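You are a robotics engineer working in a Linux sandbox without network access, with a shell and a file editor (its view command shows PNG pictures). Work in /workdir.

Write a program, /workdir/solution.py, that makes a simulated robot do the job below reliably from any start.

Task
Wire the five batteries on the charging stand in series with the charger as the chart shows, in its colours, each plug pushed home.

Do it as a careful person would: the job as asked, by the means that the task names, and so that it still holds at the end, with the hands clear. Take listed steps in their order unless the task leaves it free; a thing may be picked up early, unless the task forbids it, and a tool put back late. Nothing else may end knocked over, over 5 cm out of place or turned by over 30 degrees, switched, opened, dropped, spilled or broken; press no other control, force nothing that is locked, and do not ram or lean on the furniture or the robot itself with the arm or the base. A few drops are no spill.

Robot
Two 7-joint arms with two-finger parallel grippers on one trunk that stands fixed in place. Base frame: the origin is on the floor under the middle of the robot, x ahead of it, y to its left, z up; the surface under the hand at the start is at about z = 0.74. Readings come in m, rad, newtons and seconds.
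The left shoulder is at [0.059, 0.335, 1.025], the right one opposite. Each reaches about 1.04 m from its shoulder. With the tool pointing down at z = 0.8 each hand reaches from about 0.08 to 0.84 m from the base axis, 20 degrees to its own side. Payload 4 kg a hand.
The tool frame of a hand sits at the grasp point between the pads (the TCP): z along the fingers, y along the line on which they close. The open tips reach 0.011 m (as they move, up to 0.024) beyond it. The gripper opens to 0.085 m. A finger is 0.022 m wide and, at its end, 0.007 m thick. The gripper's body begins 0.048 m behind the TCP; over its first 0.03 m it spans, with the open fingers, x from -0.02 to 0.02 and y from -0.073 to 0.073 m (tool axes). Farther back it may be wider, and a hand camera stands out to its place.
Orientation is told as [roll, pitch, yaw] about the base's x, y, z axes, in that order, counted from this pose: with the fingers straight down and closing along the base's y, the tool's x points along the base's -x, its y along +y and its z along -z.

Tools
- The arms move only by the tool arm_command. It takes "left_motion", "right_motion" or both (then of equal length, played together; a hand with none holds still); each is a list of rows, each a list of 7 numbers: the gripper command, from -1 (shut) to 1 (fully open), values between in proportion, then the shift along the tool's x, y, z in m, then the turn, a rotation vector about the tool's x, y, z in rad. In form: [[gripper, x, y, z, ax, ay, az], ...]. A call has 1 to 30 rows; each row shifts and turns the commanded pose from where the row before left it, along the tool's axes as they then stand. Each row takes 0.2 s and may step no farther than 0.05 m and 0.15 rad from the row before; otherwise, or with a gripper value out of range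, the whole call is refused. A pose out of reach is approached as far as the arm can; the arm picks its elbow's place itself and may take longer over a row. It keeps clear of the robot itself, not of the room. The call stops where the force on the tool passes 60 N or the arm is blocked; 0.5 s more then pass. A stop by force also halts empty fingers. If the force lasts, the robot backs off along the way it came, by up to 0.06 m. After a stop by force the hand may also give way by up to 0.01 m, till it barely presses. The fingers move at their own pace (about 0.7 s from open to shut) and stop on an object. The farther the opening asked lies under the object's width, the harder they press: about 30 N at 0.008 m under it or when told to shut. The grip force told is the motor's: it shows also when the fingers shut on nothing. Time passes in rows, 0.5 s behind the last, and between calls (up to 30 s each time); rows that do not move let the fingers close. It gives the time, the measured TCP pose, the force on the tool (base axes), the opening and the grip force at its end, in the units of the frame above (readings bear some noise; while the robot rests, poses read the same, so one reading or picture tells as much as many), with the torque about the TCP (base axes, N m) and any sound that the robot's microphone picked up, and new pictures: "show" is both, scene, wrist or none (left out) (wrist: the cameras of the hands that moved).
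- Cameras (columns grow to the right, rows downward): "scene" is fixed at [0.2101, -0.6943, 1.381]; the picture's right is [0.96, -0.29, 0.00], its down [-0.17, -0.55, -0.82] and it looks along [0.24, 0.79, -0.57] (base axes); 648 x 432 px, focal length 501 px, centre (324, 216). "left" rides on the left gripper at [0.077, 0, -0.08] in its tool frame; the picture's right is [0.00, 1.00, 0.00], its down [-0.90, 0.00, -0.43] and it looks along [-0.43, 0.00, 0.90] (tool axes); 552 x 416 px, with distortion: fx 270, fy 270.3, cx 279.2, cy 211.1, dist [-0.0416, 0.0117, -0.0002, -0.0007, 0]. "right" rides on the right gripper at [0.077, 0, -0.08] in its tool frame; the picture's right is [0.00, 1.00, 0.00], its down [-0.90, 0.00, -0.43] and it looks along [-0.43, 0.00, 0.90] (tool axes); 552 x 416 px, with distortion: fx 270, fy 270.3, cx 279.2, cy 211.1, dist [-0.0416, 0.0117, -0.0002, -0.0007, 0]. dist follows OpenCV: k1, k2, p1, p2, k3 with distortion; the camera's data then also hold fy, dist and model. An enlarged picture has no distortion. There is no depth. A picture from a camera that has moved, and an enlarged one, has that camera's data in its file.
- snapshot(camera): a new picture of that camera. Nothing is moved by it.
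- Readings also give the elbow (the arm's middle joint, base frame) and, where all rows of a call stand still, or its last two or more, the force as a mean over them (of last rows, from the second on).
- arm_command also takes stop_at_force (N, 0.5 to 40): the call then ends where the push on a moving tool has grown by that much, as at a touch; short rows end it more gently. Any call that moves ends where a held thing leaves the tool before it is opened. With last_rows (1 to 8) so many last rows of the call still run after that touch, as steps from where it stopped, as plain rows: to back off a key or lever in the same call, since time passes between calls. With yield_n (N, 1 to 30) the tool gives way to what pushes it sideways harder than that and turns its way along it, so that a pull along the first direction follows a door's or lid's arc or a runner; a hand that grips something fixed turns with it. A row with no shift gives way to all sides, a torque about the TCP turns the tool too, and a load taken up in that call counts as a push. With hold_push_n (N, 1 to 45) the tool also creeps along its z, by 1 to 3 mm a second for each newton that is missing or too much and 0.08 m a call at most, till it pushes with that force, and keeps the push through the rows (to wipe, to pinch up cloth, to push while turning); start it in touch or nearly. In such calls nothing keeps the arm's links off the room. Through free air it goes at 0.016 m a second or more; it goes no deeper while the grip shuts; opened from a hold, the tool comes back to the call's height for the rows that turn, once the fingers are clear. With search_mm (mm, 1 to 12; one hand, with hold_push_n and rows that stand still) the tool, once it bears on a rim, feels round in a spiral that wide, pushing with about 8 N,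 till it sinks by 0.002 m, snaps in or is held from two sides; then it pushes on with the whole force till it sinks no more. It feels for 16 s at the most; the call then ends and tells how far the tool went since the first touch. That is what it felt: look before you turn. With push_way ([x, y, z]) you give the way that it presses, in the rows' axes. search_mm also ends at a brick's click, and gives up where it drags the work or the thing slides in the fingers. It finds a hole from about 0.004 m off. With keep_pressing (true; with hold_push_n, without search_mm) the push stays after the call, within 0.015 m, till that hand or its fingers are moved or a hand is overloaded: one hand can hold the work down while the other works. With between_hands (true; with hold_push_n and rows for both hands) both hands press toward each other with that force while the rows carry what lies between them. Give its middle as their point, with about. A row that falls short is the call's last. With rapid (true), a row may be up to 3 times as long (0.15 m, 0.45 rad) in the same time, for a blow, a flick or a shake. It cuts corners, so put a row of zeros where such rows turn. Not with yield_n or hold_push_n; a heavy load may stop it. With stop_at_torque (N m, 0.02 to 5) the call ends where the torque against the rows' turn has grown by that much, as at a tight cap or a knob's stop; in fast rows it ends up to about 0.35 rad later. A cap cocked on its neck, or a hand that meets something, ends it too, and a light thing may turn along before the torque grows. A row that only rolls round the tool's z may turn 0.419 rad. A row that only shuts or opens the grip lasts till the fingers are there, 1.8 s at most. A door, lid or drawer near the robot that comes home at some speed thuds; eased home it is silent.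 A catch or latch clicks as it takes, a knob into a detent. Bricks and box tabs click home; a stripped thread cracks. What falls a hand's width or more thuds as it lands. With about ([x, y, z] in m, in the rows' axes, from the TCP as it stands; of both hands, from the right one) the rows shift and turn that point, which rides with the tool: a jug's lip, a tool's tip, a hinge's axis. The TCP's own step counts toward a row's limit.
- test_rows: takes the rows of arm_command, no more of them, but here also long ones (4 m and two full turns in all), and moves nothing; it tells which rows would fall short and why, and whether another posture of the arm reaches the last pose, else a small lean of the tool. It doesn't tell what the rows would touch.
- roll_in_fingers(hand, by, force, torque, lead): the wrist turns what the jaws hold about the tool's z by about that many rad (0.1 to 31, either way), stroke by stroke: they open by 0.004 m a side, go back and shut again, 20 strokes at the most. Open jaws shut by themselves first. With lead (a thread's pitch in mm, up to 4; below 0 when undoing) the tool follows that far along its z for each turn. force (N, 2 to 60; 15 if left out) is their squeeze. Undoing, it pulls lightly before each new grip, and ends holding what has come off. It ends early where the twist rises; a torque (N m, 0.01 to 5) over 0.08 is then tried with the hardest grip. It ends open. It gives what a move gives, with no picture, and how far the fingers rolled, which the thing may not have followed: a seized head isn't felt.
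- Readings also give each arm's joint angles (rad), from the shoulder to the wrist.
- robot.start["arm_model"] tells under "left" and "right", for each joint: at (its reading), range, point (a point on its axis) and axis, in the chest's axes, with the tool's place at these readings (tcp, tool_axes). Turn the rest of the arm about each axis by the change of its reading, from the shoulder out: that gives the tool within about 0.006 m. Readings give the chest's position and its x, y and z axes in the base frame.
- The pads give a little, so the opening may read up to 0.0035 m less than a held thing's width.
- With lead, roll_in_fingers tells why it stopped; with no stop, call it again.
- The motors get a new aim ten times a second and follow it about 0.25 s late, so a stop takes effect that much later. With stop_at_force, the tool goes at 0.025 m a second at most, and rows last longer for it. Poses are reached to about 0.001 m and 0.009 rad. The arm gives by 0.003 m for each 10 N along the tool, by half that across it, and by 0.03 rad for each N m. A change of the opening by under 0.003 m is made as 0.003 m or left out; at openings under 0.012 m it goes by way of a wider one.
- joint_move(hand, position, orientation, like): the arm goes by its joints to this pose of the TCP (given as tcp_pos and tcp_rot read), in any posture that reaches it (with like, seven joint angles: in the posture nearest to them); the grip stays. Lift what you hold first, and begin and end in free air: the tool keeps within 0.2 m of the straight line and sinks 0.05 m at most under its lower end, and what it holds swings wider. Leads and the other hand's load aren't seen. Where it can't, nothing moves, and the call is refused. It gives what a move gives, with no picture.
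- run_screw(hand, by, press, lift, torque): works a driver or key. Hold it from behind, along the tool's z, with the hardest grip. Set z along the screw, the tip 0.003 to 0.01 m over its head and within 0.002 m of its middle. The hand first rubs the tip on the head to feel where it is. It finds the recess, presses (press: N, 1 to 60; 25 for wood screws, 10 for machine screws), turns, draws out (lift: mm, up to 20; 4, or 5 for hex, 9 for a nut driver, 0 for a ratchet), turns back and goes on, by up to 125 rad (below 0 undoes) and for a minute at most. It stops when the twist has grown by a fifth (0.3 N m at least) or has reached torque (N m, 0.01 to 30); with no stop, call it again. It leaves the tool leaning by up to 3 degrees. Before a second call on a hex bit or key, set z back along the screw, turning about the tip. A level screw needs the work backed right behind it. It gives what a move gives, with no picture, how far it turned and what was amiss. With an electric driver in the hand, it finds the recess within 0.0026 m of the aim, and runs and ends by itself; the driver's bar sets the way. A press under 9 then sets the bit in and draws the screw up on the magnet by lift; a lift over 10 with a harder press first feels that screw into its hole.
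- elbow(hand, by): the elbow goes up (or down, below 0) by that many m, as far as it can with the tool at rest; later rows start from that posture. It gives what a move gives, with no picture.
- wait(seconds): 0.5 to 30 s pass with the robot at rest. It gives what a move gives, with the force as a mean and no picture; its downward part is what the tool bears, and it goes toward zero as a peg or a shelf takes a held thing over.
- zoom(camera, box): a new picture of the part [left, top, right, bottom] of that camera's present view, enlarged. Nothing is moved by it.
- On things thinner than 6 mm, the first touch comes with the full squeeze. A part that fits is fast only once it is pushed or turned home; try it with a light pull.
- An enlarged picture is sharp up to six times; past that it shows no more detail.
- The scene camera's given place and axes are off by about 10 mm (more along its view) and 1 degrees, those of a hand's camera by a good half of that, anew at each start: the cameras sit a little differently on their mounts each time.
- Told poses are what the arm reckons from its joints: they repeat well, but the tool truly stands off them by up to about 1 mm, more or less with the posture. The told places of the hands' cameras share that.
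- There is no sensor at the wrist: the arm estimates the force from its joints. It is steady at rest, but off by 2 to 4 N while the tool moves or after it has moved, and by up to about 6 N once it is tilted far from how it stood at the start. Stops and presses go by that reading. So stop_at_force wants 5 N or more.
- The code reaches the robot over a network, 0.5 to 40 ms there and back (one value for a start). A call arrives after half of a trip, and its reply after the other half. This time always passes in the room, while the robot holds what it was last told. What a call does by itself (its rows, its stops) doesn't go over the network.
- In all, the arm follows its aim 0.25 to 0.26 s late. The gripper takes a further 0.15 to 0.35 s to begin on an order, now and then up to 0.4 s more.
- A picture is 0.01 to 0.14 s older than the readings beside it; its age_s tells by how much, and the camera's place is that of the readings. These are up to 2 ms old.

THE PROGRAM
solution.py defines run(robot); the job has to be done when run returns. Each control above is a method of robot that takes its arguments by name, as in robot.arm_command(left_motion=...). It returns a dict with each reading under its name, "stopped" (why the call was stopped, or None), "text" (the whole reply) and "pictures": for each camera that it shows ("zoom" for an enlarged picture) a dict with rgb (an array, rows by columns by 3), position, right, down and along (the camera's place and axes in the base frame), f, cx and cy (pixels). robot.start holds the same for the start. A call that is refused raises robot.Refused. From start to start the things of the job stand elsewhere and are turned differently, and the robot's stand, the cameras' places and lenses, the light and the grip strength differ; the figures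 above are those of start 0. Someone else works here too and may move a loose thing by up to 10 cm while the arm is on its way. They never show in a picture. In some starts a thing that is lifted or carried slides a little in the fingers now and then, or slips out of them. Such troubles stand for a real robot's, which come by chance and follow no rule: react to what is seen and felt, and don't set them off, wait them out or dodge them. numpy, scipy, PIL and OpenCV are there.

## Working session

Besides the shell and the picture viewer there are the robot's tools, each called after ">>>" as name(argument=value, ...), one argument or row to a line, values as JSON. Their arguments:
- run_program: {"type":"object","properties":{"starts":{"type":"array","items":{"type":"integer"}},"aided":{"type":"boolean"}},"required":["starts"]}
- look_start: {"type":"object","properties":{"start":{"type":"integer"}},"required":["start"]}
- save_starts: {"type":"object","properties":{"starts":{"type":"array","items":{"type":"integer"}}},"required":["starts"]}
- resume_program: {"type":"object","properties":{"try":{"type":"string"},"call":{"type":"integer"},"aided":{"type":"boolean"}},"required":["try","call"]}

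Start 0 reads:
time: 0.0
left_tcp_pos: [0.4223, 0.1816, 1.0899]
left_tcp_rot: [0.0, 0.0, 0.0]
left_ft_force: [0.0, 0.0, 0.0]
left_wrist_torque: [0.0, 0.0, 0.0]
left_opening: 0.0851
left_grasp_force: 0.1
left_joint angles: [-0.176, 0.262, -0.742, 1.485, 0.176, 1.461, 2.574]
left_elbow: [0.162, 0.355, 1.432]
right_tcp_pos: [0.422, -0.1817, 1.1216]
right_tcp_rot: [0.002, -0.002, -0.002]
right_ft_force: [0.0, 0.0, 0.0]
right_wrist_torque: [0.0, 0.0, 0.0]
right_opening: 0.0851
right_grasp_force: 0.2
right_joint angles: [-0.218, 0.267, -0.817, 1.393, 0.194, 1.562, 2.559]
right_elbow: [0.1631, -0.3601, 1.432]
chest position: [0.0, 0.0001, 1.0249]
chest axes: [[1.0, -0.0004, 0.0], [0.0004, 1.0, 0.0], [0.0, 0.0, 1.0]]
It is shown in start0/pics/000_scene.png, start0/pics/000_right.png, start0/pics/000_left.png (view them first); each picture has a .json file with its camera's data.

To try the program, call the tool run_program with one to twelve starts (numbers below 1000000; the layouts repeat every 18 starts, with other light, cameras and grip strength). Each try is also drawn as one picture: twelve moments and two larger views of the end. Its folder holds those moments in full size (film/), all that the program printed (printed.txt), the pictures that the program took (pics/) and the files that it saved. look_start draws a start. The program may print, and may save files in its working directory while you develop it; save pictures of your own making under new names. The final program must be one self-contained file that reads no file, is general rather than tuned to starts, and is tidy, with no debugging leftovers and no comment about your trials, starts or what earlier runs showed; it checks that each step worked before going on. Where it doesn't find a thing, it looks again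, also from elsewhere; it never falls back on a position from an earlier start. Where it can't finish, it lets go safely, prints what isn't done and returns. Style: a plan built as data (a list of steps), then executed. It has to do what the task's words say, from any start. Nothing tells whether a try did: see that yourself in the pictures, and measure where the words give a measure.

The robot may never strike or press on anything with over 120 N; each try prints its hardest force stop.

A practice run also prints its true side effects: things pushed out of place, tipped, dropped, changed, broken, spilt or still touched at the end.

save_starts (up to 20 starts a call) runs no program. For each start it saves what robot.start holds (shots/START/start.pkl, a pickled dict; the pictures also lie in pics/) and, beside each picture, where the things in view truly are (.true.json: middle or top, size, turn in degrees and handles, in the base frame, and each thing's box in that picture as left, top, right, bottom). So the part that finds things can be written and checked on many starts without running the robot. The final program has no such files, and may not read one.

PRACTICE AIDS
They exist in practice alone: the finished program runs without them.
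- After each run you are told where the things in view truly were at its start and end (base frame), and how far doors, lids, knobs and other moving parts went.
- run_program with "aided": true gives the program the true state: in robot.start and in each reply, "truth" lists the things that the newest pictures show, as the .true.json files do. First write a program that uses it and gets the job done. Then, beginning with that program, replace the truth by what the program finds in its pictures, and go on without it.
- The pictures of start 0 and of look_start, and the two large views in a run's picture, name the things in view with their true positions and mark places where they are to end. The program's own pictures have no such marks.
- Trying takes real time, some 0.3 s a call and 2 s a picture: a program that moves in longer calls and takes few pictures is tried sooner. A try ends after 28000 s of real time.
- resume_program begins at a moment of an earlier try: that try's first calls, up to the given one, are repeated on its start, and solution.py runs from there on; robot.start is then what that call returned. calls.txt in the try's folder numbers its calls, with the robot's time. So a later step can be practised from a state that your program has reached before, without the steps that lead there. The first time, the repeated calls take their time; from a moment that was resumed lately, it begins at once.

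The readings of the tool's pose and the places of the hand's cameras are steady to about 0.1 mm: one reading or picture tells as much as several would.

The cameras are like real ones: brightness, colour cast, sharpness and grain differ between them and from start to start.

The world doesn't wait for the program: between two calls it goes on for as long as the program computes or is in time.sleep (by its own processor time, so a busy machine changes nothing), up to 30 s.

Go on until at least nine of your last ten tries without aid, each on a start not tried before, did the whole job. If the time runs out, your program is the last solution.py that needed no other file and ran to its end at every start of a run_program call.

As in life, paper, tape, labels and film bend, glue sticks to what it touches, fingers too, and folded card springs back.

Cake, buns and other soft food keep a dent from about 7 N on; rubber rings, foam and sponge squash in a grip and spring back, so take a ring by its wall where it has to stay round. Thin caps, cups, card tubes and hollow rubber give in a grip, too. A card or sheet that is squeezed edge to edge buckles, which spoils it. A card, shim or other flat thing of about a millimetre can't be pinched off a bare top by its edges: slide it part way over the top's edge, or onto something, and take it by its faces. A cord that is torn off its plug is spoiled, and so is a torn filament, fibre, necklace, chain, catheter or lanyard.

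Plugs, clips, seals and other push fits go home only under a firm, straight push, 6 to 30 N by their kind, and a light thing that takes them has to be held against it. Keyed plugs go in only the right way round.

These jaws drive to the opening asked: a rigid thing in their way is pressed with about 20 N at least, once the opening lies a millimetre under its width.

```bash
cd /workdir; ls -laR . | head -50; cat start0/pics/*.json
```

```text
.:
total 16
drwxr-xr-x  4 agent agent 4096 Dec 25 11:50 .
drwxr-xr-x 22 root  root  4096 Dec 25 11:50 ..
drwxr-xr-x  2 agent agent 4096 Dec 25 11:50 pics
drwxr-xr-x  3 agent agent 4096 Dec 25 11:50 start0

./pics:
total 8
drwxr-xr-x 2 agent agent 4096 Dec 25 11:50 .
drwxr-xr-x 4 agent agent 4096 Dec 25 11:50 ..

./start0:
total 12
drwxr-xr-x 3 agent agent 4096 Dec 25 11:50 .
drwxr-xr-x 4 agent agent 4096 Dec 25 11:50 ..
drwxr-xr-x 2 agent agent 4096 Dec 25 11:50 pics

./start0/pics:
total 1088
drwxr-xr-x 2 agent agent   4096 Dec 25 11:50 .
drwxr-xr-x 3 agent agent   4096 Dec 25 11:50 ..
-rw-r--r-- 1 agent agent    270 Jan  1  1970 000_left.json
-rw-r--r-- 1 agent agent 355723 Jan  1  1970 000_left.png
-rw-r--r-- 1 agent agent    277 Jan  1  1970 000_right.json
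-rw-r--r-- 1 agent agent 292969 Jan  1  1970 000_right.png
-rw-r--r-- 1 agent agent    198 Jan  1  1970 000_scene.json
-rw-r--r-- 1 agent agent 439979 Jan  1  1970 000_scene.png
{"position": [0.3451, 0.1822, 1.1692], "right": [0.0, 1.0, -0.001], "down": [0.9023, 0.0004, 0.431], "along": [0.431, -0.0009, -0.9023], "f": 270.0, "cx": 279.2, "cy": 211.1, "fy": 270.3, "dist": [-0.0416, 0.0117, -0.0002, -0.0007, 0], "model": "radial", "age_s": 0.109}{"position": [0.3457, -0.1825, 1.2011], "right": [0.0013, 1.0, 0.0003], "down": [0.9017, -0.0013, 0.4325], "along": [0.4325, -0.0003, -0.9017], "f": 270.0, "cx": 279.2, "cy": 211.1, "fy": 270.3, "dist": [-0.0416, 0.0117, -0.0002, -0.0007, 0], "model": "radial", "age_s": 0.094}{"position": [0.2101, -0.6943, 1.381], "right": [0.9574, -0.2888, 0.0], "down": [-0.1652, -0.5478, -0.8201], "along": [0.2368, 0.7852, -0.5722], "f": 501.3, "cx": 324.0, "cy": 216.0, "age_s": 0.112}
```

View /workdir/start0/pics/000_scene.png

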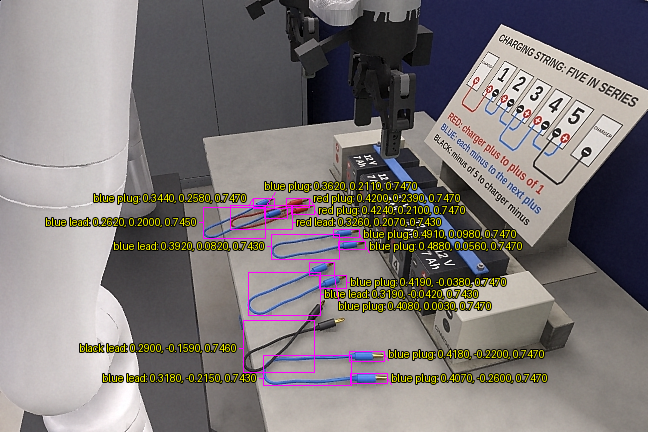

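View /workdir/start0/pics/000_right.png

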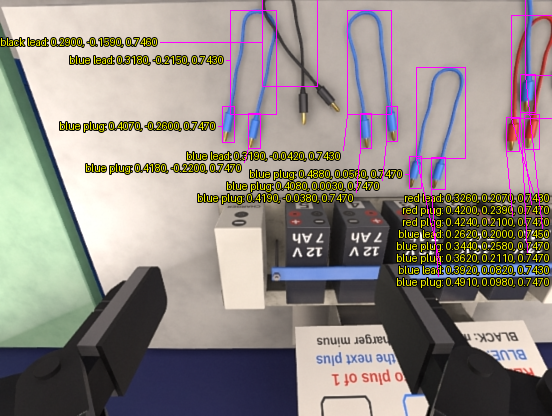

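View /workdir/start0/pics/000_left.png

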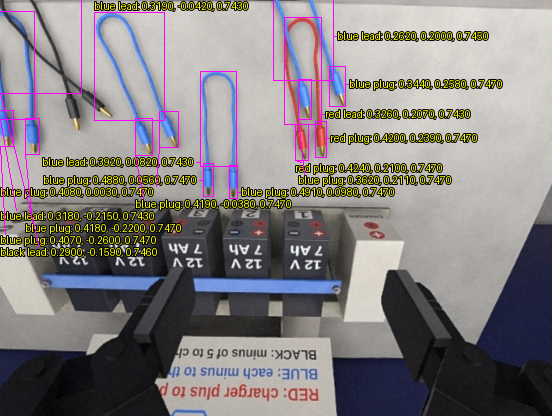

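>>> save_starts(
  starts=[0,1,2,3,4,5,6,7,8,9,10,11,12,13,14,15,16,17],
)

```text
shots/0: start.pkl, pics/000_scene.true.json, pics/000_right.true.json, pics/000_left.true.json
shots/1: start.pkl, pics/000_scene.true.json, pics/000_right.true.json, pics/000_left.true.json
shots/2: start.pkl, pics/000_scene.true.json, pics/000_right.true.json, pics/000_left.true.json
shots/3: start.pkl, pics/000_scene.true.json, pics/000_right.true.json, pics/000_left.true.json
shots/4: start.pkl, pics/000_scene.true.json, pics/000_right.true.json, pics/000_left.true.json
shots/5: start.pkl, pics/000_scene.true.json, pics/000_right.true.json, pics/000_left.true.json
shots/6: start.pkl, pics/000_scene.true.json, pics/000_right.true.json, pics/000_left.true.json
shots/7: start.pkl, pics/000_scene.true.json, pics/000_right.true.json, pics/000_left.true.json
shots/8: start.pkl, pics/000_scene.true.json, pics/000_right.true.json, pics/000_left.true.json
shots/9: start.pkl, pics/000_scene.true.json, pics/000_right.true.json, pics/000_left.true.json
shots/10: start.pkl, pics/000_scene.true.json, pics/000_right.true.json, pics/000_left.true.json
shots/11: start.pkl, pics/000_scene.true.json, pics/000_right.true.json, pics/000_left.true.json
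shots/12: start.pkl, pics/000_scene.true.json, pics/000_right.true.json, pics/000_left.true.json
shots/13: start.pkl, pics/000_scene.true.json, pics/000_right.true.json, pics/000_left.true.json
shots/14: start.pkl, pics/000_scene.true.json, pics/000_right.true.json, pics/000_left.true.json
shots/15: start.pkl, pics/000_scene.true.json, pics/000_right.true.json, pics/000_left.true.json
shots/16: start.pkl, pics/000_scene.true.json, pics/000_right.true.json, pics/000_left.true.json
shots/17: start.pkl, pics/000_scene.true.json, pics/000_right.true.json, pics/000_left.true.json
```

```bash
cd /workdir; ls -R shots | head -30; cat shots/0/pics/*scene.true.json; nproc; free -g; python3 -V; python3 -c "import cv2, scipy, numpy; print(cv2.__version__, scipy.__version__, numpy.__version__)"; pip list 2>/dev/null
```

```text
shots:
0
1
10
11
12
13
14
15
16
17
2
3
4
5
6
7
8
9

shots/0:
pics
start.pkl

shots/0/pics:
000_left.json
000_left.png
000_left.true.json
000_right.json
000_right.png
{"time_s": 0.0, "things": [{"name": "red lead", "centre": [0.326, 0.207, 0.743], "corners": [[0.269, 0.187, 0.742], [0.399, 0.204, 0.747], [0.394, 0.235, 0.747], [0.264, 0.213, 0.742]], "top_z": 0.747, "box": [230, 205, 292, 229]}, {"name": "red plug", "centre": [0.42, 0.239, 0.747], "size": [0.014, 0.014, 0.056], "yaw": -81.0, "tilt": 90, "foot_top_z": [0.74, 0.754], "box": [286, 198, 309, 207]}, {"name": "red plug", "centre": [0.424, 0.21, 0.747], "size": [0.014, 0.014, 0.056], "yaw": -77.0, "tilt": 90, "foot_top_z": [0.74, 0.754], "box": [291, 205, 314, 214]}, {"name": "blue lead", "centre": [0.262, 0.2, 0.745], "corners": [[0.217, 0.161, 0.747], [0.337, 0.204, 0.748], [0.32, 0.247, 0.747], [0.203, 0.193, 0.742]], "top_z": 0.748, "box": [203, 207, 265, 238]}, {"name": "blue plug", "centre":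 [0.344, 0.258, 0.747], "size": [0.014, 0.014, 0.056], "yaw": -66.0, "tilt": 90, "foot_top_z": [0.739, 0.755], "box": [253, 198, 274, 208]}, {"name": "blue plug", "centre": [0.362, 0.211, 0.747], "size": [0.014, 0.014, 0.056], "yaw": -73.0, "tilt": 89, "foot_top_z": [0.738, 0.756], "box": [264, 208, 287, 218]}, {"name": "blue lead", "centre": [0.392, 0.082, 0.743], "corners": [[0.462, 0.057, 0.747], [0.465, 0.099, 0.747], [0.335, 0.1, 0.742], [0.335, 0.064, 0.742]], "top_z": 0.747, "box": [271, 234, 339, 259]}, {"name": "blue plug", "centre": [0.491, 0.098, 0.747], "size": [0.014, 0.014, 0.056], "yaw": -93.0, "tilt": 90, "foot_top_z": [0.74, 0.754], "box": [333, 229, 359, 237]}, {"name": "blue plug", "centre": [0.488, 0.056, 0.747], "size": [0.014, 0.014, 0.056], "yaw": -93.0, "tilt": 90, "foot_top_z": [0.74, 0.754], "box": [338, 241, 365, 249]}, {"name": "blue lead", "centre": [0.319, -0.042, 0.743], "corners": [[0.271, -0.077, 0.742], [0.394, -0.044, 0.747], [0.383, -0.004, 0.747], [0.259, -0.043, 0.742]], "top_z": 0.747, "box": [248, 272, 320, 315]}, {"name": "blue plug", "centre": [0.408, 0.003, 0.747], "size": [0.014, 0.014, 0.056], "yaw": -74.0, "tilt": 90, "foot_top_z": [0.74, 0.754], "box": [309, 262, 334, 275]}, {"name": "blue plug", "centre": [0.419, -0.038, 0.747], "size": [0.014, 0.014, 0.056], "yaw": -78.0, "tilt": 90, "foot_top_z": [0.74, 0.754], "box": [319, 275, 346, 288]}, {"name": "blue lead", "centre": [0.318, -0.215, 0.743], "corners": [[0.382, -0.253, 0.747], [0.393, -0.213, 0.747], [0.266, -0.185, 0.742], [0.259, -0.22, 0.742]], "top_z": 0.747, "box": [263, 355, 351, 385]}, {"name": "blue plug", "centre": [0.418, -0.22, 0.747], "size": [0.014, 0.014, 0.056], "yaw": -105.0, "tilt": 90, "foot_top_z": [0.74, 0.754], "box": [349, 351, 384, 361]}, {"name":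 "blue plug", "centre": [0.407, -0.26, 0.747], "size": [0.014, 0.014, 0.056], "yaw": -105.0, "tilt": 90, "foot_top_z": [0.74, 0.754], "box": [350, 373, 387, 383]}, {"name": "black lead", "centre": [0.29, -0.159, 0.746], "corners": [[0.241, -0.197, 0.745], [0.354, -0.141, 0.746], [0.35, -0.121, 0.747], [0.231, -0.167, 0.742]], "top_z": 0.751, "box": [243, 320, 314, 372]}]}2
               total        used        free      shared  buff/cache   available
Mem:               3           0           3           0           0           3
Swap:              0           0           0
Python 3.13.15
4.12.0 1.16.1 2.3.5
```

```bash
cd /workdir; python3 -c "
import pickle, json
d=pickle.load(open('shots/0/start.pkl','rb'))
for k,v in d.items():
    if k=='pictures':
        for c,p in v.items(): print(c,{kk:(vv if kk!='rgb' else vv.shape) for kk,vv in p.items()})
    else: print(k,v)
names=set()
for s in range(18):
  for c in ['scene','left','right']:
    t=json.load(open(f'shots/{s}/pics/000_{c}.true.json'))
    for th in t['things']: names.add(th['name'])
print(names)
"
python3 -c "
from PIL import Image
for c in ['scene','left','right']:
  for b in range(2):
    ims=[Image.open(f'/workdir/shots/{s}/pics/000_{c}.png') for s in range(9*b,9*b+9)]
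    w,h=ims[0].size
    M=Image.new('RGB',(3*w,3*h))
    for i,im in enumerate(ims): M.paste(im,((i%3)*w,(i//3)*h))
    M.save(f'/workdir/pics/m_{c}{b}.png')
"
```

```text
stopped None
text time: 0.0
left_tcp_pos: [0.4223, 0.1816, 1.0899]
left_tcp_rot: [0.0, 0.0, 0.0]
left_ft_force: [0.0, 0.0, 0.0]
left_wrist_torque: [0.0, 0.0, 0.0]
left_opening: 0.0851
left_grasp_force: 0.1
left_joint angles: [-0.176, 0.262, -0.742, 1.485, 0.176, 1.461, 2.574]
left_elbow: [0.162, 0.355, 1.432]
right_tcp_pos: [0.422, -0.1817, 1.1216]
right_tcp_rot: [0.002, -0.002, -0.002]
right_ft_force: [0.0, 0.0, 0.0]
right_wrist_torque: [0.0, 0.0, 0.0]
right_opening: 0.0851
right_grasp_force: 0.2
right_joint angles: [-0.218, 0.267, -0.817, 1.393, 0.194, 1.562, 2.559]
right_elbow: [0.1631, -0.3601, 1.432]
chest position: [0.0, 0.0001, 1.0249]
chest axes: [[1.0, -0.0004, 0.0], [0.0004, 1.0, 0.0], [0.0, 0.0, 1.0]]
time 0.0
left_tcp_pos [0.4223, 0.1816, 1.0899]
left_tcp_rot [0.0, 0.0, 0.0]
left_ft_force [0.0, 0.0, 0.0]
left_wrist_torque [0.0, 0.0, 0.0]
left_opening 0.0851
left_grasp_force 0.1
left_joint angles [-0.176, 0.262, -0.742, 1.485, 0.176, 1.461, 2.574]
left_elbow [0.162, 0.355, 1.432]
right_tcp_pos [0.422, -0.1817, 1.1216]
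right_tcp_rot [0.002, -0.002, -0.002]
right_ft_force [0.0, 0.0, 0.0]
right_wrist_torque [0.0, 0.0, 0.0]
right_opening 0.0851
right_grasp_force 0.2
right_joint angles [-0.218, 0.267, -0.817, 1.393, 0.194, 1.562, 2.559]
right_elbow [0.1631, -0.3601, 1.432]
chest position [0.0, 0.0001, 1.0249]
chest axes [[1.0, -0.0004, 0.0], [0.0004, 1.0, 0.0], [0.0, 0.0, 1.0]]
scene {'position': array([ 0.2101, -0.6943,  1.381 ]), 'right': array([ 0.9574, -0.2888,  0.    ]), 'down': array([-0.1652, -0.5478, -0.8201]), 'along': array([ 0.2368,  0.7852, -0.5722]), 'f': 501.3, 'cx': 324.0, 'cy': 216.0, 'age_s': 0.112, 'rgb': (432, 648, 3)}
right {'position': array([ 0.3457, -0.1825,  1.2011]), 'right': array([1.3e-03, 1.0e+00, 3.0e-04]), 'down': array([ 0.9017, -0.0013,  0.4325]), 'along': array([ 4.325e-01, -3.000e-04, -9.017e-01]), 'f': 270.0, 'cx': 279.2, 'cy': 211.1, 'fy': 270.3, 'dist': array([-0.0416,  0.0117, -0.0002, -0.0007,  0.    ]), 'model': 'radial', 'age_s': 0.094, 'rgb': (416, 552, 3)}
left {'position': array([0.3451, 0.1822, 1.1692]), 'right': array([ 0.   ,  1.   , -0.001]), 'down': array([9.023e-01, 4.000e-04, 4.310e-01]), 'along': array([ 4.310e-01, -9.000e-04, -9.023e-01]), 'f': 270.0, 'cx': 279.2, 'cy': 211.1, 'fy': 270.3, 'dist': array([-0.0416,  0.0117, -0.0002, -0.0007,  0.    ]), 'model': 'radial', 'age_s': 0.109, 'rgb': (416, 552, 3)}
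arm_model {'left': {'at': [-0.17663, 0.26232, -0.74194, 1.4858, 0.17698, 1.46171, 2.57401], 'range': [[-3.05433, 3.05433], [-2.19911, 2.19911], [-3.05433, 3.05433], [0.03491, 2.53073], [-3.05433, 3.05433], [-2.04204, 2.04204], [-3.05433, 3.05433]], 'point': [[0.06, 0.33, -0.1284], [0.0591, 0.3353, 0.0], [0.1117, 0.3512, 0.2032], [0.1621, 0.3554, 0.4075], [0.3336, 0.2387, 0.386], [0.4223, 0.1819, 0.3745], [0.4222, 0.1817, 0.207]], 'axis': [[0.0, 0.0, -1.0], [-0.1757, 0.9844, 0.0], [0.2554, 0.0456, 0.9658], [0.5129, 0.8404, -0.1753], [0.8383, -0.5343, -0.1085], [0.5374, 0.8433, -0.0003], [0.0002, -0.0005, -1.0]], 'slides': [False, False, False, False, False, False, False], 'tcp': [0.4222, 0.1816, 0.065], 'tool_axes': [[-1.0, -0.0002, -0.0002], [-0.0002, 1.0, -0.0005], [0.0002, -0.0005, -1.0]]}, 'right': {'at': [-0.21799, 0.26791, -0.81751, 1.3919, 0.1946, 1.56207, 2.55795], 'range': [[-3.05433, 3.05433], [-2.19911, 2.19911], [-3.05433, 3.05433], [0.03491, 2.53073], [-3.05433, 3.05433], [-2.04204, 2.04204], [-3.05433, 3.05433]], 'point': [[0.06, -0.33, -0.1284], [0.0588, -0.3352, 0.0], [0.1118, -0.3535, 0.2029], [0.1628, -0.3603, 0.407], [0.3334, -0.2404, 0.4068], [0.4217, -0.182, 0.4061], [0.422, -0.1817, 0.2387]], 'axis': [[0.0, 0.0, 1.0], [0.2163, 0.9763, 0.0], [-0.2584, 0.0573, -0.9643], [-0.5388, 0.82, 0.1931], [-0.835, -0.5502, 0.0067], [-0.5502, 0.835, -0.0003], [-0.0019, -0.0009, 1.0]], 'slides': [False, False, False, False, False, False, False], 'tcp': [0.4222, -0.1816, 0.0966], 'tool_axes': [[-1.0, 0.001, -0.0019], [0.001, 1.0, 0.0009], [0.0019, 0.0009, -1.0]]}}
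{'red plug', 'blue lead', 'blue plug', 'red lead', 'black lead'}
```

View /workdir/pics/m_scene0.png

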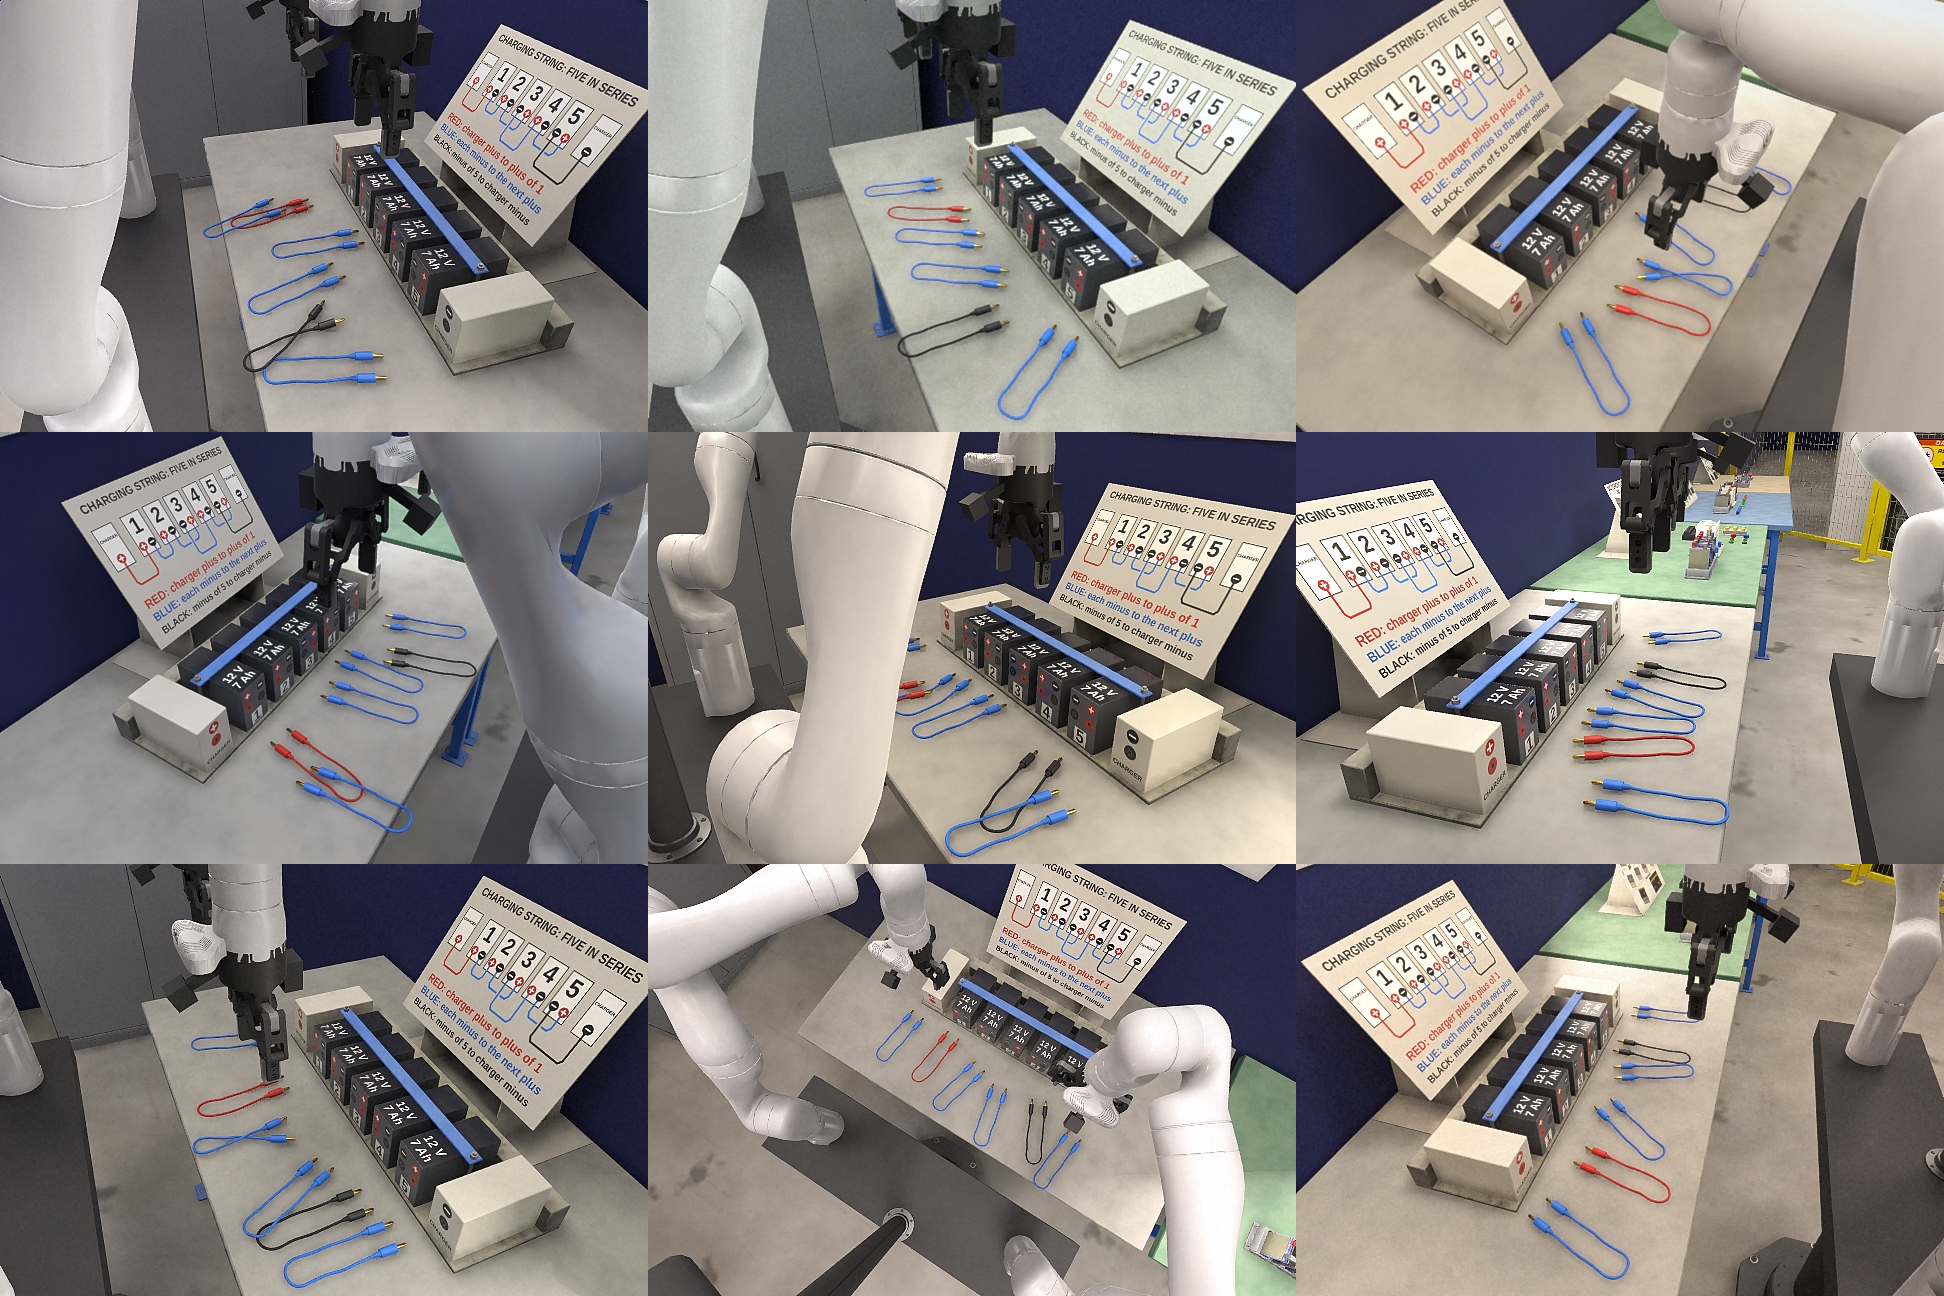

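View /workdir/pics/m_scene1.png

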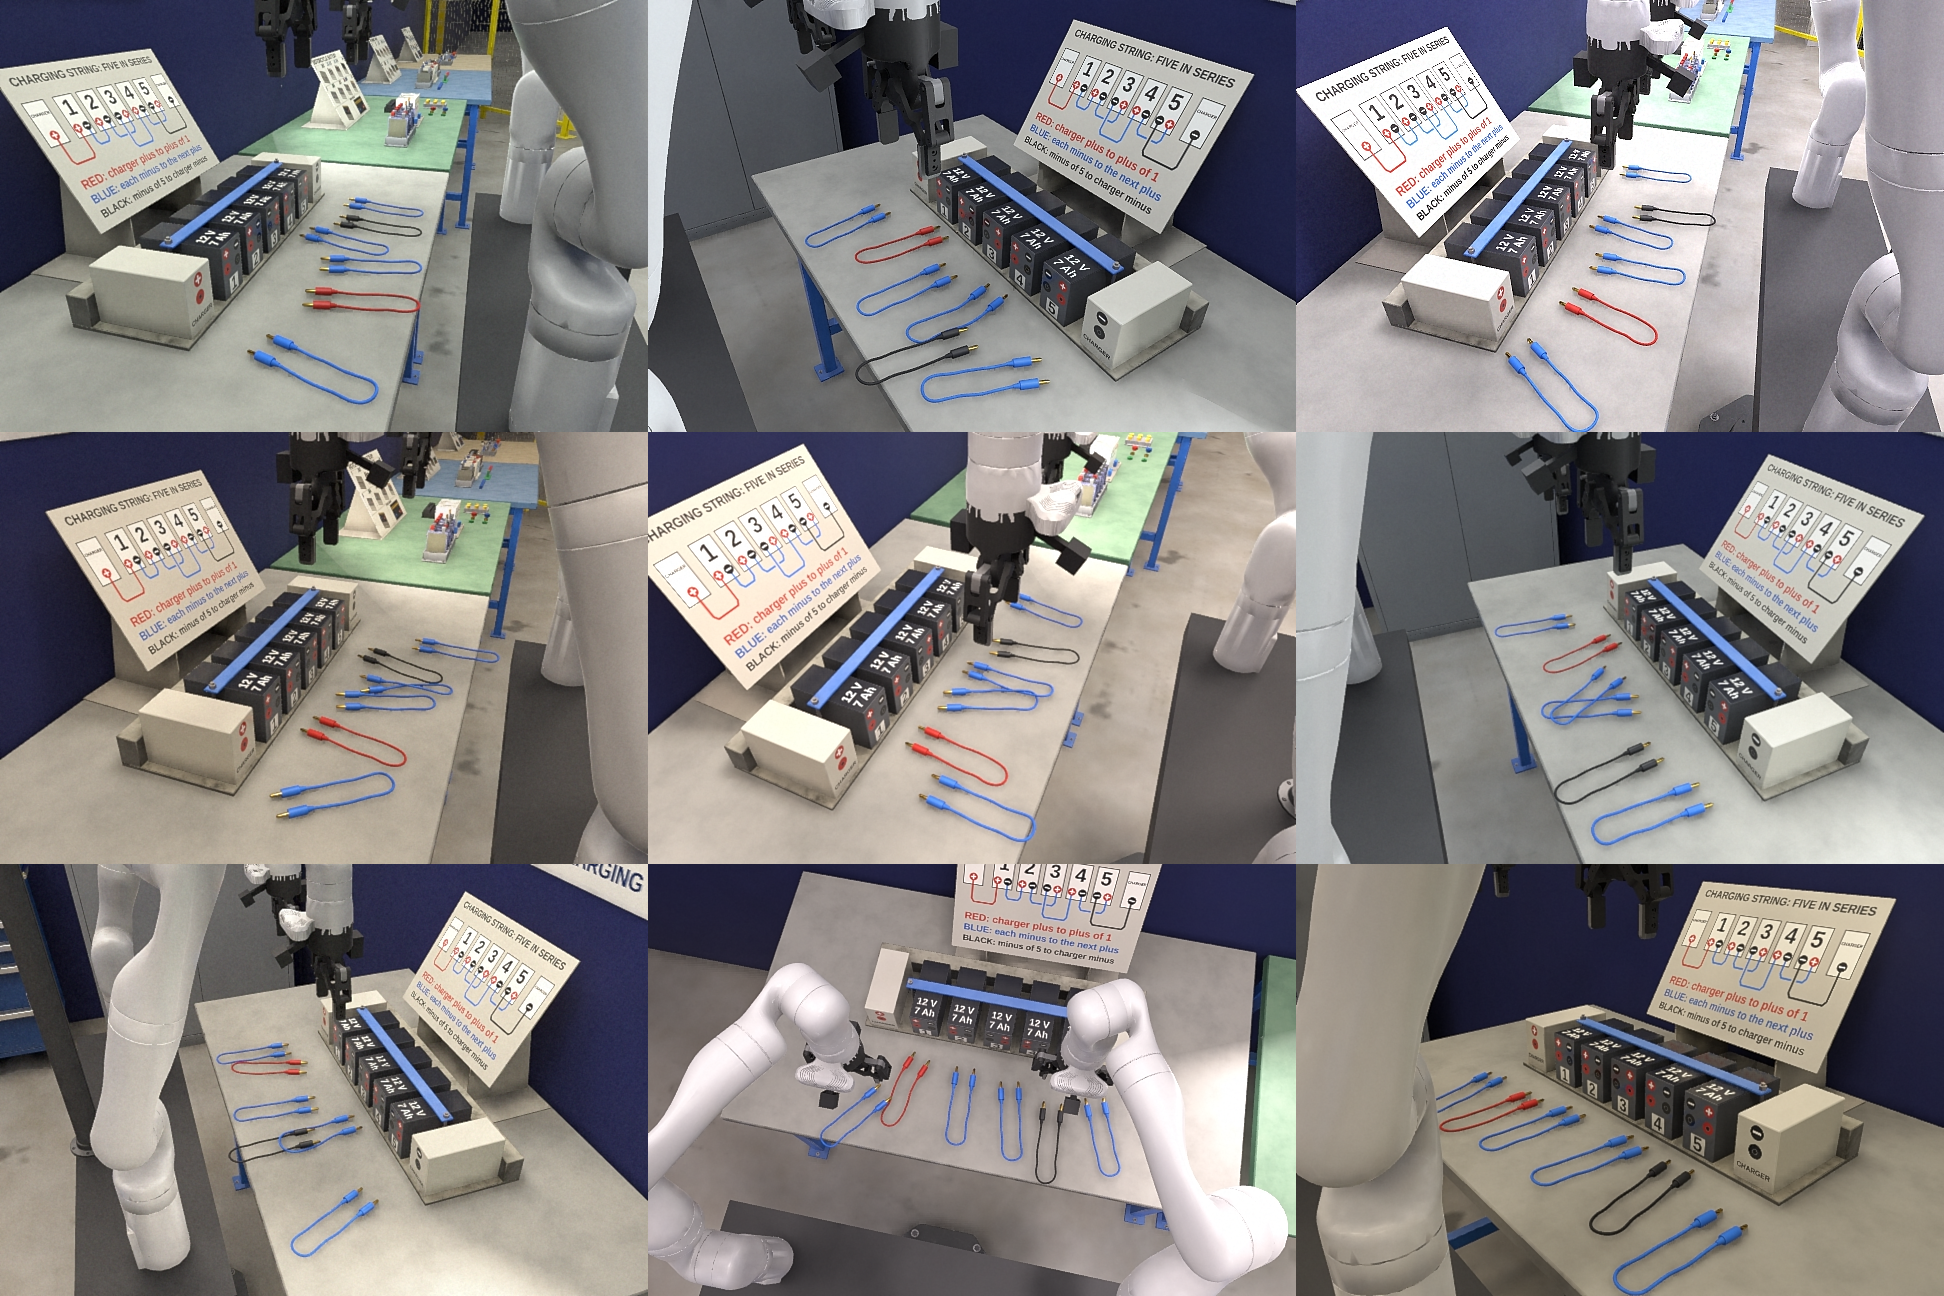

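View /workdir/pics/m_left0.png

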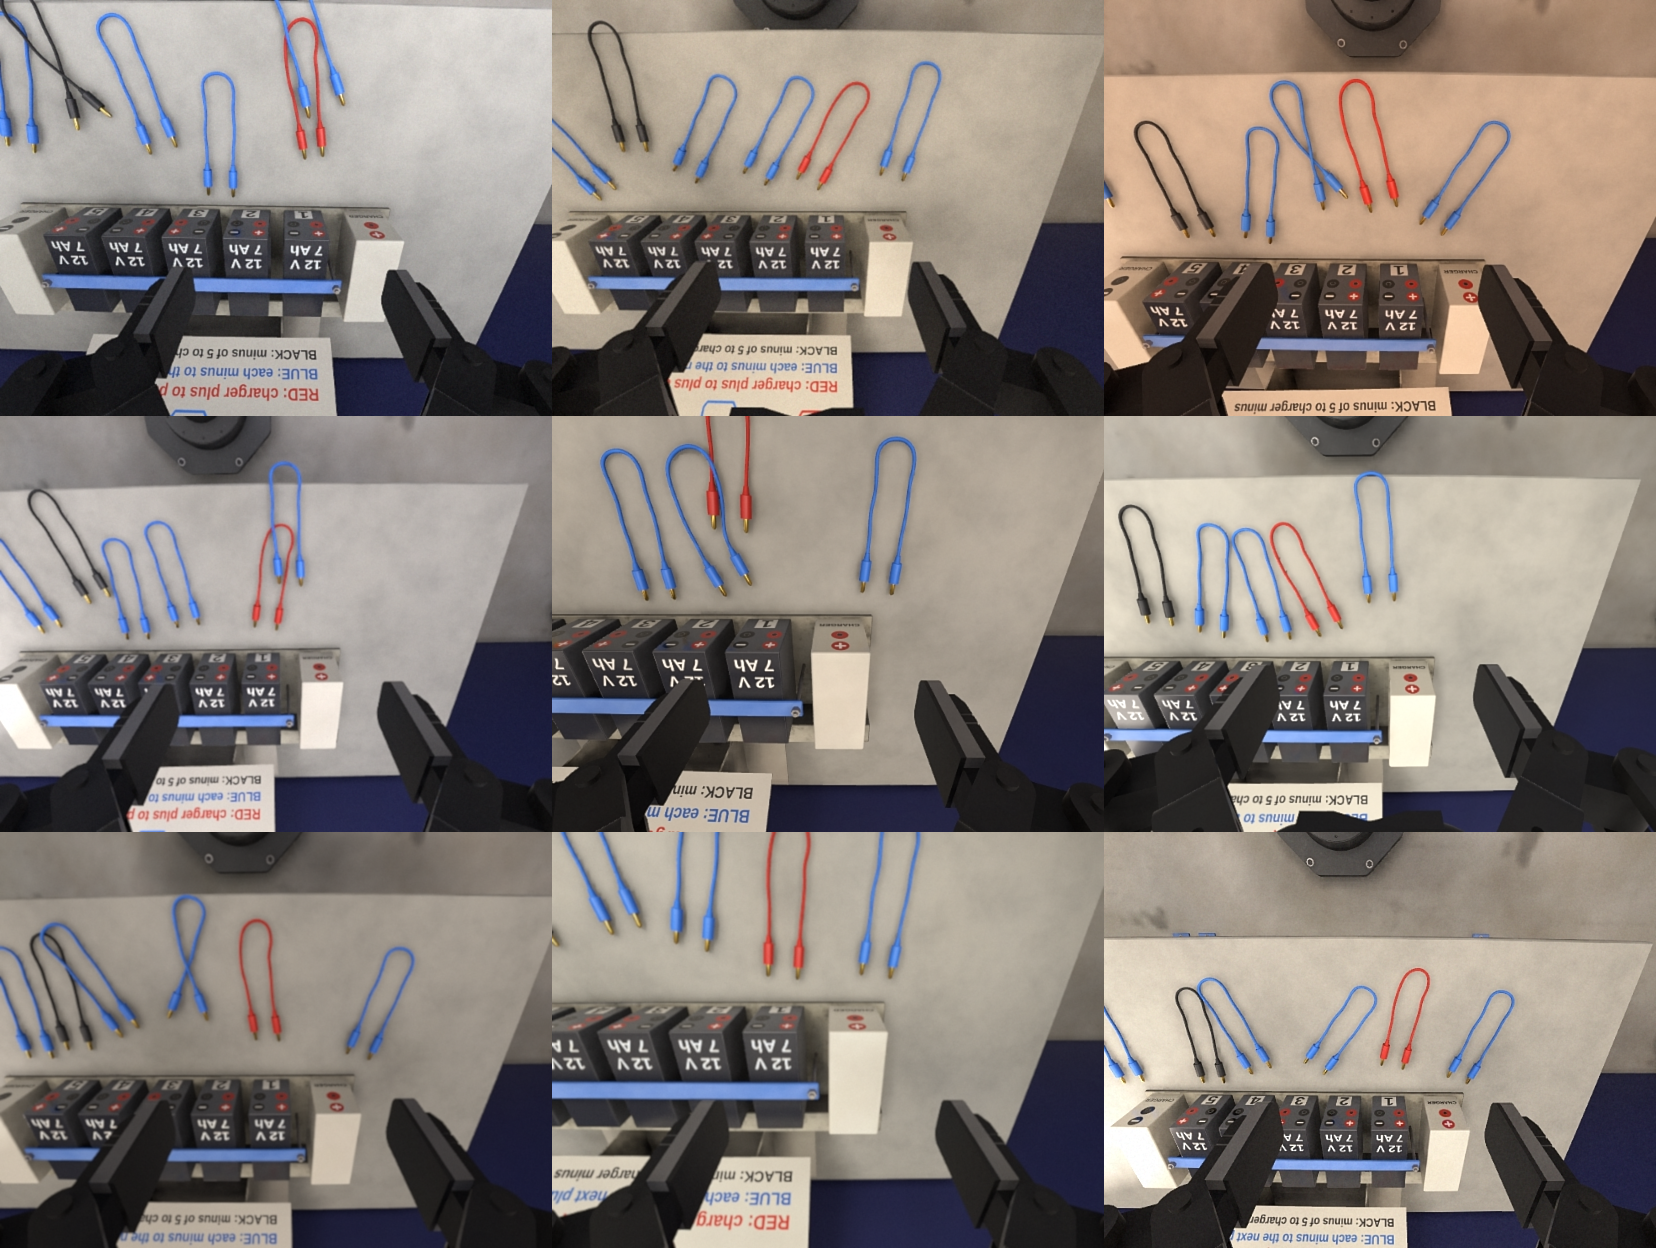

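```bash
cd /workdir; python3 -c "
import pickle, json, numpy as np
np.set_printoptions(precision=3,suppress=True)
for s in range(18):
  d=pickle.load(open(f'shots/{s}/start.pkl','rb'))
  print(s,d['left_tcp_pos'],d['left_tcp_rot'],d['right_tcp_pos'],d['right_tcp_rot'],d['chest position'], d['pictures']['left']['f'],d['pictures']['left']['dist'],d['pictures']['left']['rgb'].shape)
  al={}
  for c in ['scene','left','right']:
    t=json.load(open(f'shots/{s}/pics/000_{c}.true.json'))
    for th in t['things']:
      if 'plug' in th['name']: al[tuple(th['centre'])]=(th['name'][0],th['yaw']+90,th['tilt'])
  print('   ',' '.join(f'{v[0]}({k[0]:.2f},{k[1]:.2f},{k[2]:.3f},{v[1]:.0f})' for k,v in sorted(al.items(),key=lambda kv:-kv[0][1])))
"
```

```text
0 [0.4223, 0.1816, 1.0899] [0.0, 0.0, 0.0] [0.422, -0.1817, 1.1216] [0.002, -0.002, -0.002] [0.0, 0.0001, 1.0249] 270.0 [-0.042  0.012 -0.    -0.001  0.   ] (416, 552, 3)
    b(0.34,0.26,0.747,24) r(0.42,0.24,0.747,9) b(0.36,0.21,0.747,17) r(0.42,0.21,0.747,13) b(0.49,0.10,0.747,-3) b(0.49,0.06,0.747,-3) b(0.41,0.00,0.747,16) b(0.42,-0.04,0.747,12) b(0.42,-0.22,0.747,-15) b(0.41,-0.26,0.747,-15)
1 [0.4444, 0.1177, 1.125] [0.0, 0.0, 0.0] [0.4093, -0.2098, 1.1195] [0.002, -0.002, -0.002] [-0.0001, -0.0001, 1.0248] 270.0 [-0.042  0.012 -0.    -0.001  0.   ] (416, 552, 3)
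    b(0.50,0.26,0.747,-14) b(0.49,0.22,0.747,-14) r(0.52,0.11,0.747,-28) r(0.50,0.08,0.747,-28) b(0.51,0.02,0.747,-32) b(0.49,-0.02,0.747,-32) b(0.50,-0.11,0.747,-33) b(0.48,-0.14,0.747,-33) b(0.52,-0.29,0.747,31) b(0.54,-0.33,0.747,31)
2 [0.3741, 0.0388, 1.057] [0.0, 0.0, 0.0] [0.424, -0.3405, 1.0798] [0.003, 0.0, -0.002] [-0.0001, 0.0001, 1.0247] 270.0 [-0.042  0.012 -0.    -0.001  0.   ] (416, 552, 3)
    b(0.51,0.15,0.747,-29) b(0.49,0.11,0.747,-29) r(0.45,0.05,0.747,14) r(0.46,0.01,0.747,14) b(0.44,-0.03,0.749,220) b(0.46,-0.06,0.747,186) b(0.52,-0.15,0.747,-11) b(0.51,-0.19,0.747,-14) b(0.46,-0.41,0.747,185) b(0.45,-0.43,0.749,151)
3 [0.3874, 0.2493, 1.1331] [-0.003, 0.0, 0.002] [0.4372, -0.143, 1.1169] [0.0, 0.0, 0.0] [0.0001, -0.0002, 1.0248] 270.0 [-0.042  0.012 -0.    -0.001  0.   ] (416, 552, 3)
    b(0.43,0.29,0.747,4) b(0.42,0.25,0.747,5) r(0.52,0.25,0.747,-9) r(0.51,0.20,0.747,-9) b(0.50,0.09,0.747,8) b(0.51,0.05,0.747,8) b(0.53,-0.01,0.747,0) b(0.53,-0.05,0.747,0) b(0.50,-0.18,0.747,17) b(0.52,-0.23,0.747,17)
4 [0.452, 0.302, 1.0425] [0.0, -0.001, 0.0] [0.4553, -0.0694, 1.0501] [0.002, -0.002, -0.005] [-0.0001, -0.0, 1.025] 270.0 [-0.042  0.012 -0.    -0.001  0.   ] (416, 552, 3)
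    b(0.48,0.40,0.747,-5) b(0.47,0.35,0.747,-5) r(0.39,0.20,0.747,-7) b(0.46,0.18,0.747,23) r(0.39,0.16,0.747,-7) b(0.48,0.14,0.747,23) b(0.48,0.08,0.747,2) b(0.48,0.04,0.747,2) b(0.41,-0.20,0.747,-5) b(0.41,-0.24,0.747,-7)
5 [0.4436, 0.1218, 1.0856] [0.0, 0.0, 0.0] [0.5018, -0.3228, 1.0401] [0.0, -0.002, -0.002] [0.0002, -0.0001, 1.0246] 270.0 [-0.042  0.012 -0.    -0.001  0.   ] (416, 552, 3)
    b(0.50,0.14,0.747,4) b(0.50,0.10,0.747,4) r(0.55,0.04,0.747,21) r(0.57,0.01,0.747,21) b(0.57,-0.04,0.747,7) b(0.57,-0.09,0.747,7) b(0.57,-0.15,0.747,-15) b(0.56,-0.19,0.747,-15) b(0.54,-0.41,0.747,30) b(0.56,-0.45,0.747,30)
6 [0.4409, 0.1313, 1.095] [0.0, 0.0, 0.0] [0.4222, -0.1822, 1.0709] [0.0, 0.0, -0.002] [0.0001, -0.0002, 1.0248] 270.0 [-0.042  0.012 -0.    -0.001  0.   ] (416, 552, 3)
    b(0.58,0.30,0.747,-17) b(0.56,0.26,0.747,-17) r(0.54,0.13,0.747,8) r(0.54,0.09,0.747,7) b(0.50,0.01,0.747,192) b(0.50,-0.04,0.748,152) b(0.51,-0.12,0.747,25) b(0.53,-0.15,0.747,24) b(0.57,-0.28,0.747,-2) b(0.57,-0.32,0.747,-2)
7 [0.4889, 0.2373, 1.0637] [0.0, -0.002, 0.0] [0.4213, -0.1844, 1.1154] [0.0, 0.0, -0.002] [-0.0001, 0.0, 1.0249] 270.0 [-0.042  0.012 -0.    -0.001  0.   ] (416, 552, 3)
    b(0.47,0.33,0.747,-7) b(0.47,0.28,0.747,-7) r(0.47,0.19,0.747,-6) r(0.47,0.15,0.747,-6) b(0.44,0.07,0.747,-15) b(0.42,0.03,0.747,-15) b(0.40,-0.02,0.747,11) b(0.41,-0.07,0.747,11) b(0.40,-0.28,0.747,-8) b(0.40,-0.32,0.747,-8)
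8 [0.4335, 0.1529, 1.1214] [0.0, 0.002, -0.002] [0.4258, -0.1732, 1.0639] [0.0, 0.0, 0.0] [0.0, 0.0, 1.0248] 270.0 [-0.042  0.012 -0.    -0.001  0.   ] (416, 552, 3)
    b(0.64,0.33,0.747,-21) b(0.62,0.29,0.747,-21) r(0.60,0.20,0.747,-12) r(0.59,0.16,0.747,-12) b(0.62,0.05,0.747,-36) b(0.59,0.02,0.747,-36) b(0.60,-0.07,0.747,20) b(0.62,-0.11,0.747,20) b(0.64,-0.34,0.747,7) b(0.64,-0.38,0.747,7)
9 [0.4087, 0.2098, 1.1291] [0.0, 0.0, -0.002] [0.4194, -0.1889, 1.1002] [0.0, 0.0, -0.002] [-0.0, 0.0001, 1.0248] 270.0 [-0.042  0.012 -0.    -0.001  0.   ] (416, 552, 3)
    b(0.43,0.31,0.747,-16) b(0.41,0.27,0.747,-16) r(0.39,0.16,0.747,13) r(0.40,0.12,0.747,13) b(0.40,0.04,0.747,15) b(0.41,0.00,0.747,15) b(0.48,-0.07,0.747,-11) b(0.48,-0.12,0.747,-11) b(0.44,-0.27,0.747,-5) b(0.44,-0.31,0.747,-5)
10 [0.4309, 0.1604, 1.1269] [0.0, 0.0, -0.002] [0.3876, -0.2479, 1.1405] [0.0, 0.0, -0.002] [-0.0001, -0.0001, 1.0249] 270.0 [-0.042  0.012 -0.    -0.001  0.   ] (416, 552, 3)
    b(0.52,0.24,0.747,7) b(0.53,0.20,0.747,7) r(0.59,0.10,0.747,-6) r(0.59,0.06,0.747,-6) b(0.54,-0.02,0.747,-1) b(0.54,-0.06,0.747,-1) b(0.57,-0.12,0.747,14) b(0.58,-0.16,0.747,14) b(0.54,-0.29,0.747,-24) b(0.53,-0.33,0.747,-24)
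11 [0.4233, 0.1802, 1.0789] [0.0, -0.001, 0.0] [0.4437, -0.1188, 1.0691] [0.0, 0.0, 0.002] [0.0001, 0.0, 1.0247] 270.0 [-0.042  0.012 -0.    -0.001  0.   ] (416, 552, 3)
    b(0.54,0.33,0.747,-31) b(0.52,0.30,0.747,-31) r(0.50,0.20,0.747,-14) r(0.49,0.15,0.747,-14) b(0.48,0.08,0.747,2) b(0.48,0.04,0.747,2) b(0.52,-0.04,0.747,-9) b(0.52,-0.09,0.747,-9) b(0.52,-0.29,0.747,6) b(0.53,-0.34,0.747,6)
12 [0.4546, 0.0664, 1.0903] [0.0, 0.0, 0.0] [0.3893, -0.2452, 1.1175] [0.0, -0.002, -0.002] [-0.0, 0.0002, 1.0248] 270.0 [-0.042  0.012 -0.    -0.001  0.   ] (416, 552, 3)
    b(0.44,0.22,0.747,38) b(0.46,0.19,0.747,38) r(0.48,0.04,0.747,-10) r(0.47,0.00,0.747,-10) b(0.44,-0.06,0.747,20) b(0.46,-0.10,0.747,20) b(0.42,-0.13,0.748,217) b(0.43,-0.17,0.747,176) b(0.35,-0.33,0.747,1) b(0.35,-0.37,0.747,1)
13 [0.4301, 0.1631, 1.0883] [0.0, 0.0, 0.0] [0.4919, -0.233, 1.0415] [0.0, -0.004, -0.002] [0.0002, 0.0001, 1.0248] 270.0 [-0.042  0.012 -0.    -0.001  0.   ] (416, 552, 3)
    b(0.49,0.24,0.747,-2) b(0.49,0.20,0.747,-2) r(0.57,0.16,0.747,-4) r(0.56,0.12,0.747,-4) b(0.56,0.05,0.747,25) b(0.56,0.01,0.747,27) b(0.55,-0.05,0.747,-1) b(0.55,-0.08,0.747,2) b(0.56,-0.31,0.747,-8) b(0.55,-0.35,0.747,-8)
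14 [0.5236, 0.3546, 1.0353] [0.0, 0.0, -0.002] [0.4449, -0.1145, 1.127] [0.0, 0.001, -0.002] [-0.0, -0.0001, 1.0249] 270.0 [-0.042  0.012 -0.    -0.001  0.   ] (416, 552, 3)
    b(0.52,0.36,0.747,-9) b(0.51,0.32,0.747,-9) r(0.57,0.23,0.747,14) r(0.58,0.19,0.747,14) b(0.52,0.11,0.747,35) b(0.54,0.07,0.748,26) b(0.54,0.02,0.747,-19) b(0.52,-0.02,0.747,-21) b(0.53,-0.22,0.747,-3) b(0.53,-0.26,0.747,-3)
15 [0.4339, 0.1536, 1.0713] [0.0, -0.002, 0.0] [0.4209, -0.1871, 1.0893] [0.0, 0.0, -0.002] [0.0, 0.0, 1.0248] 270.0 [-0.042  0.012 -0.    -0.001  0.   ] (416, 552, 3)
    b(0.42,0.23,0.747,-6) b(0.41,0.19,0.747,-7) r(0.44,0.14,0.747,-21) r(0.42,0.10,0.747,-21) b(0.41,-0.01,0.747,-8) b(0.41,-0.05,0.747,-8) b(0.47,-0.11,0.747,3) b(0.48,-0.15,0.747,3) b(0.41,-0.33,0.747,24) b(0.43,-0.36,0.747,24)
16 [0.4244, 0.1767, 1.0748] [0.0, 0.0, -0.001] [0.5, -0.2123, 1.0513] [0.0, 0.0, 0.0] [0.0002, -0.0001, 1.0248] 270.0 [-0.042  0.012 -0.    -0.001  0.   ] (416, 552, 3)
    b(0.47,0.21,0.747,-38) b(0.45,0.18,0.747,-38) r(0.57,0.14,0.747,-20) r(0.55,0.10,0.747,-20) b(0.55,0.02,0.747,3) b(0.55,-0.02,0.747,3) b(0.53,-0.09,0.747,12) b(0.54,-0.13,0.747,12) b(0.54,-0.30,0.747,20) b(0.55,-0.34,0.747,20)
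17 [0.4316, 0.1566, 1.1188] [-0.002, 0.0, -0.002] [0.4078, -0.2122, 1.1044] [0.0, -0.002, 0.0] [-0.0002, 0.0, 1.0248] 270.0 [-0.042  0.012 -0.    -0.001  0.   ] (416, 552, 3)
    b(0.43,0.25,0.747,16) b(0.44,0.21,0.747,16) r(0.44,0.12,0.747,1) r(0.44,0.08,0.747,1) b(0.47,0.03,0.747,-2) b(0.46,-0.02,0.747,-2) b(0.48,-0.12,0.747,-7) b(0.47,-0.17,0.747,-7) b(0.44,-0.35,0.747,-2) b(0.44,-0.39,0.747,-2)
```

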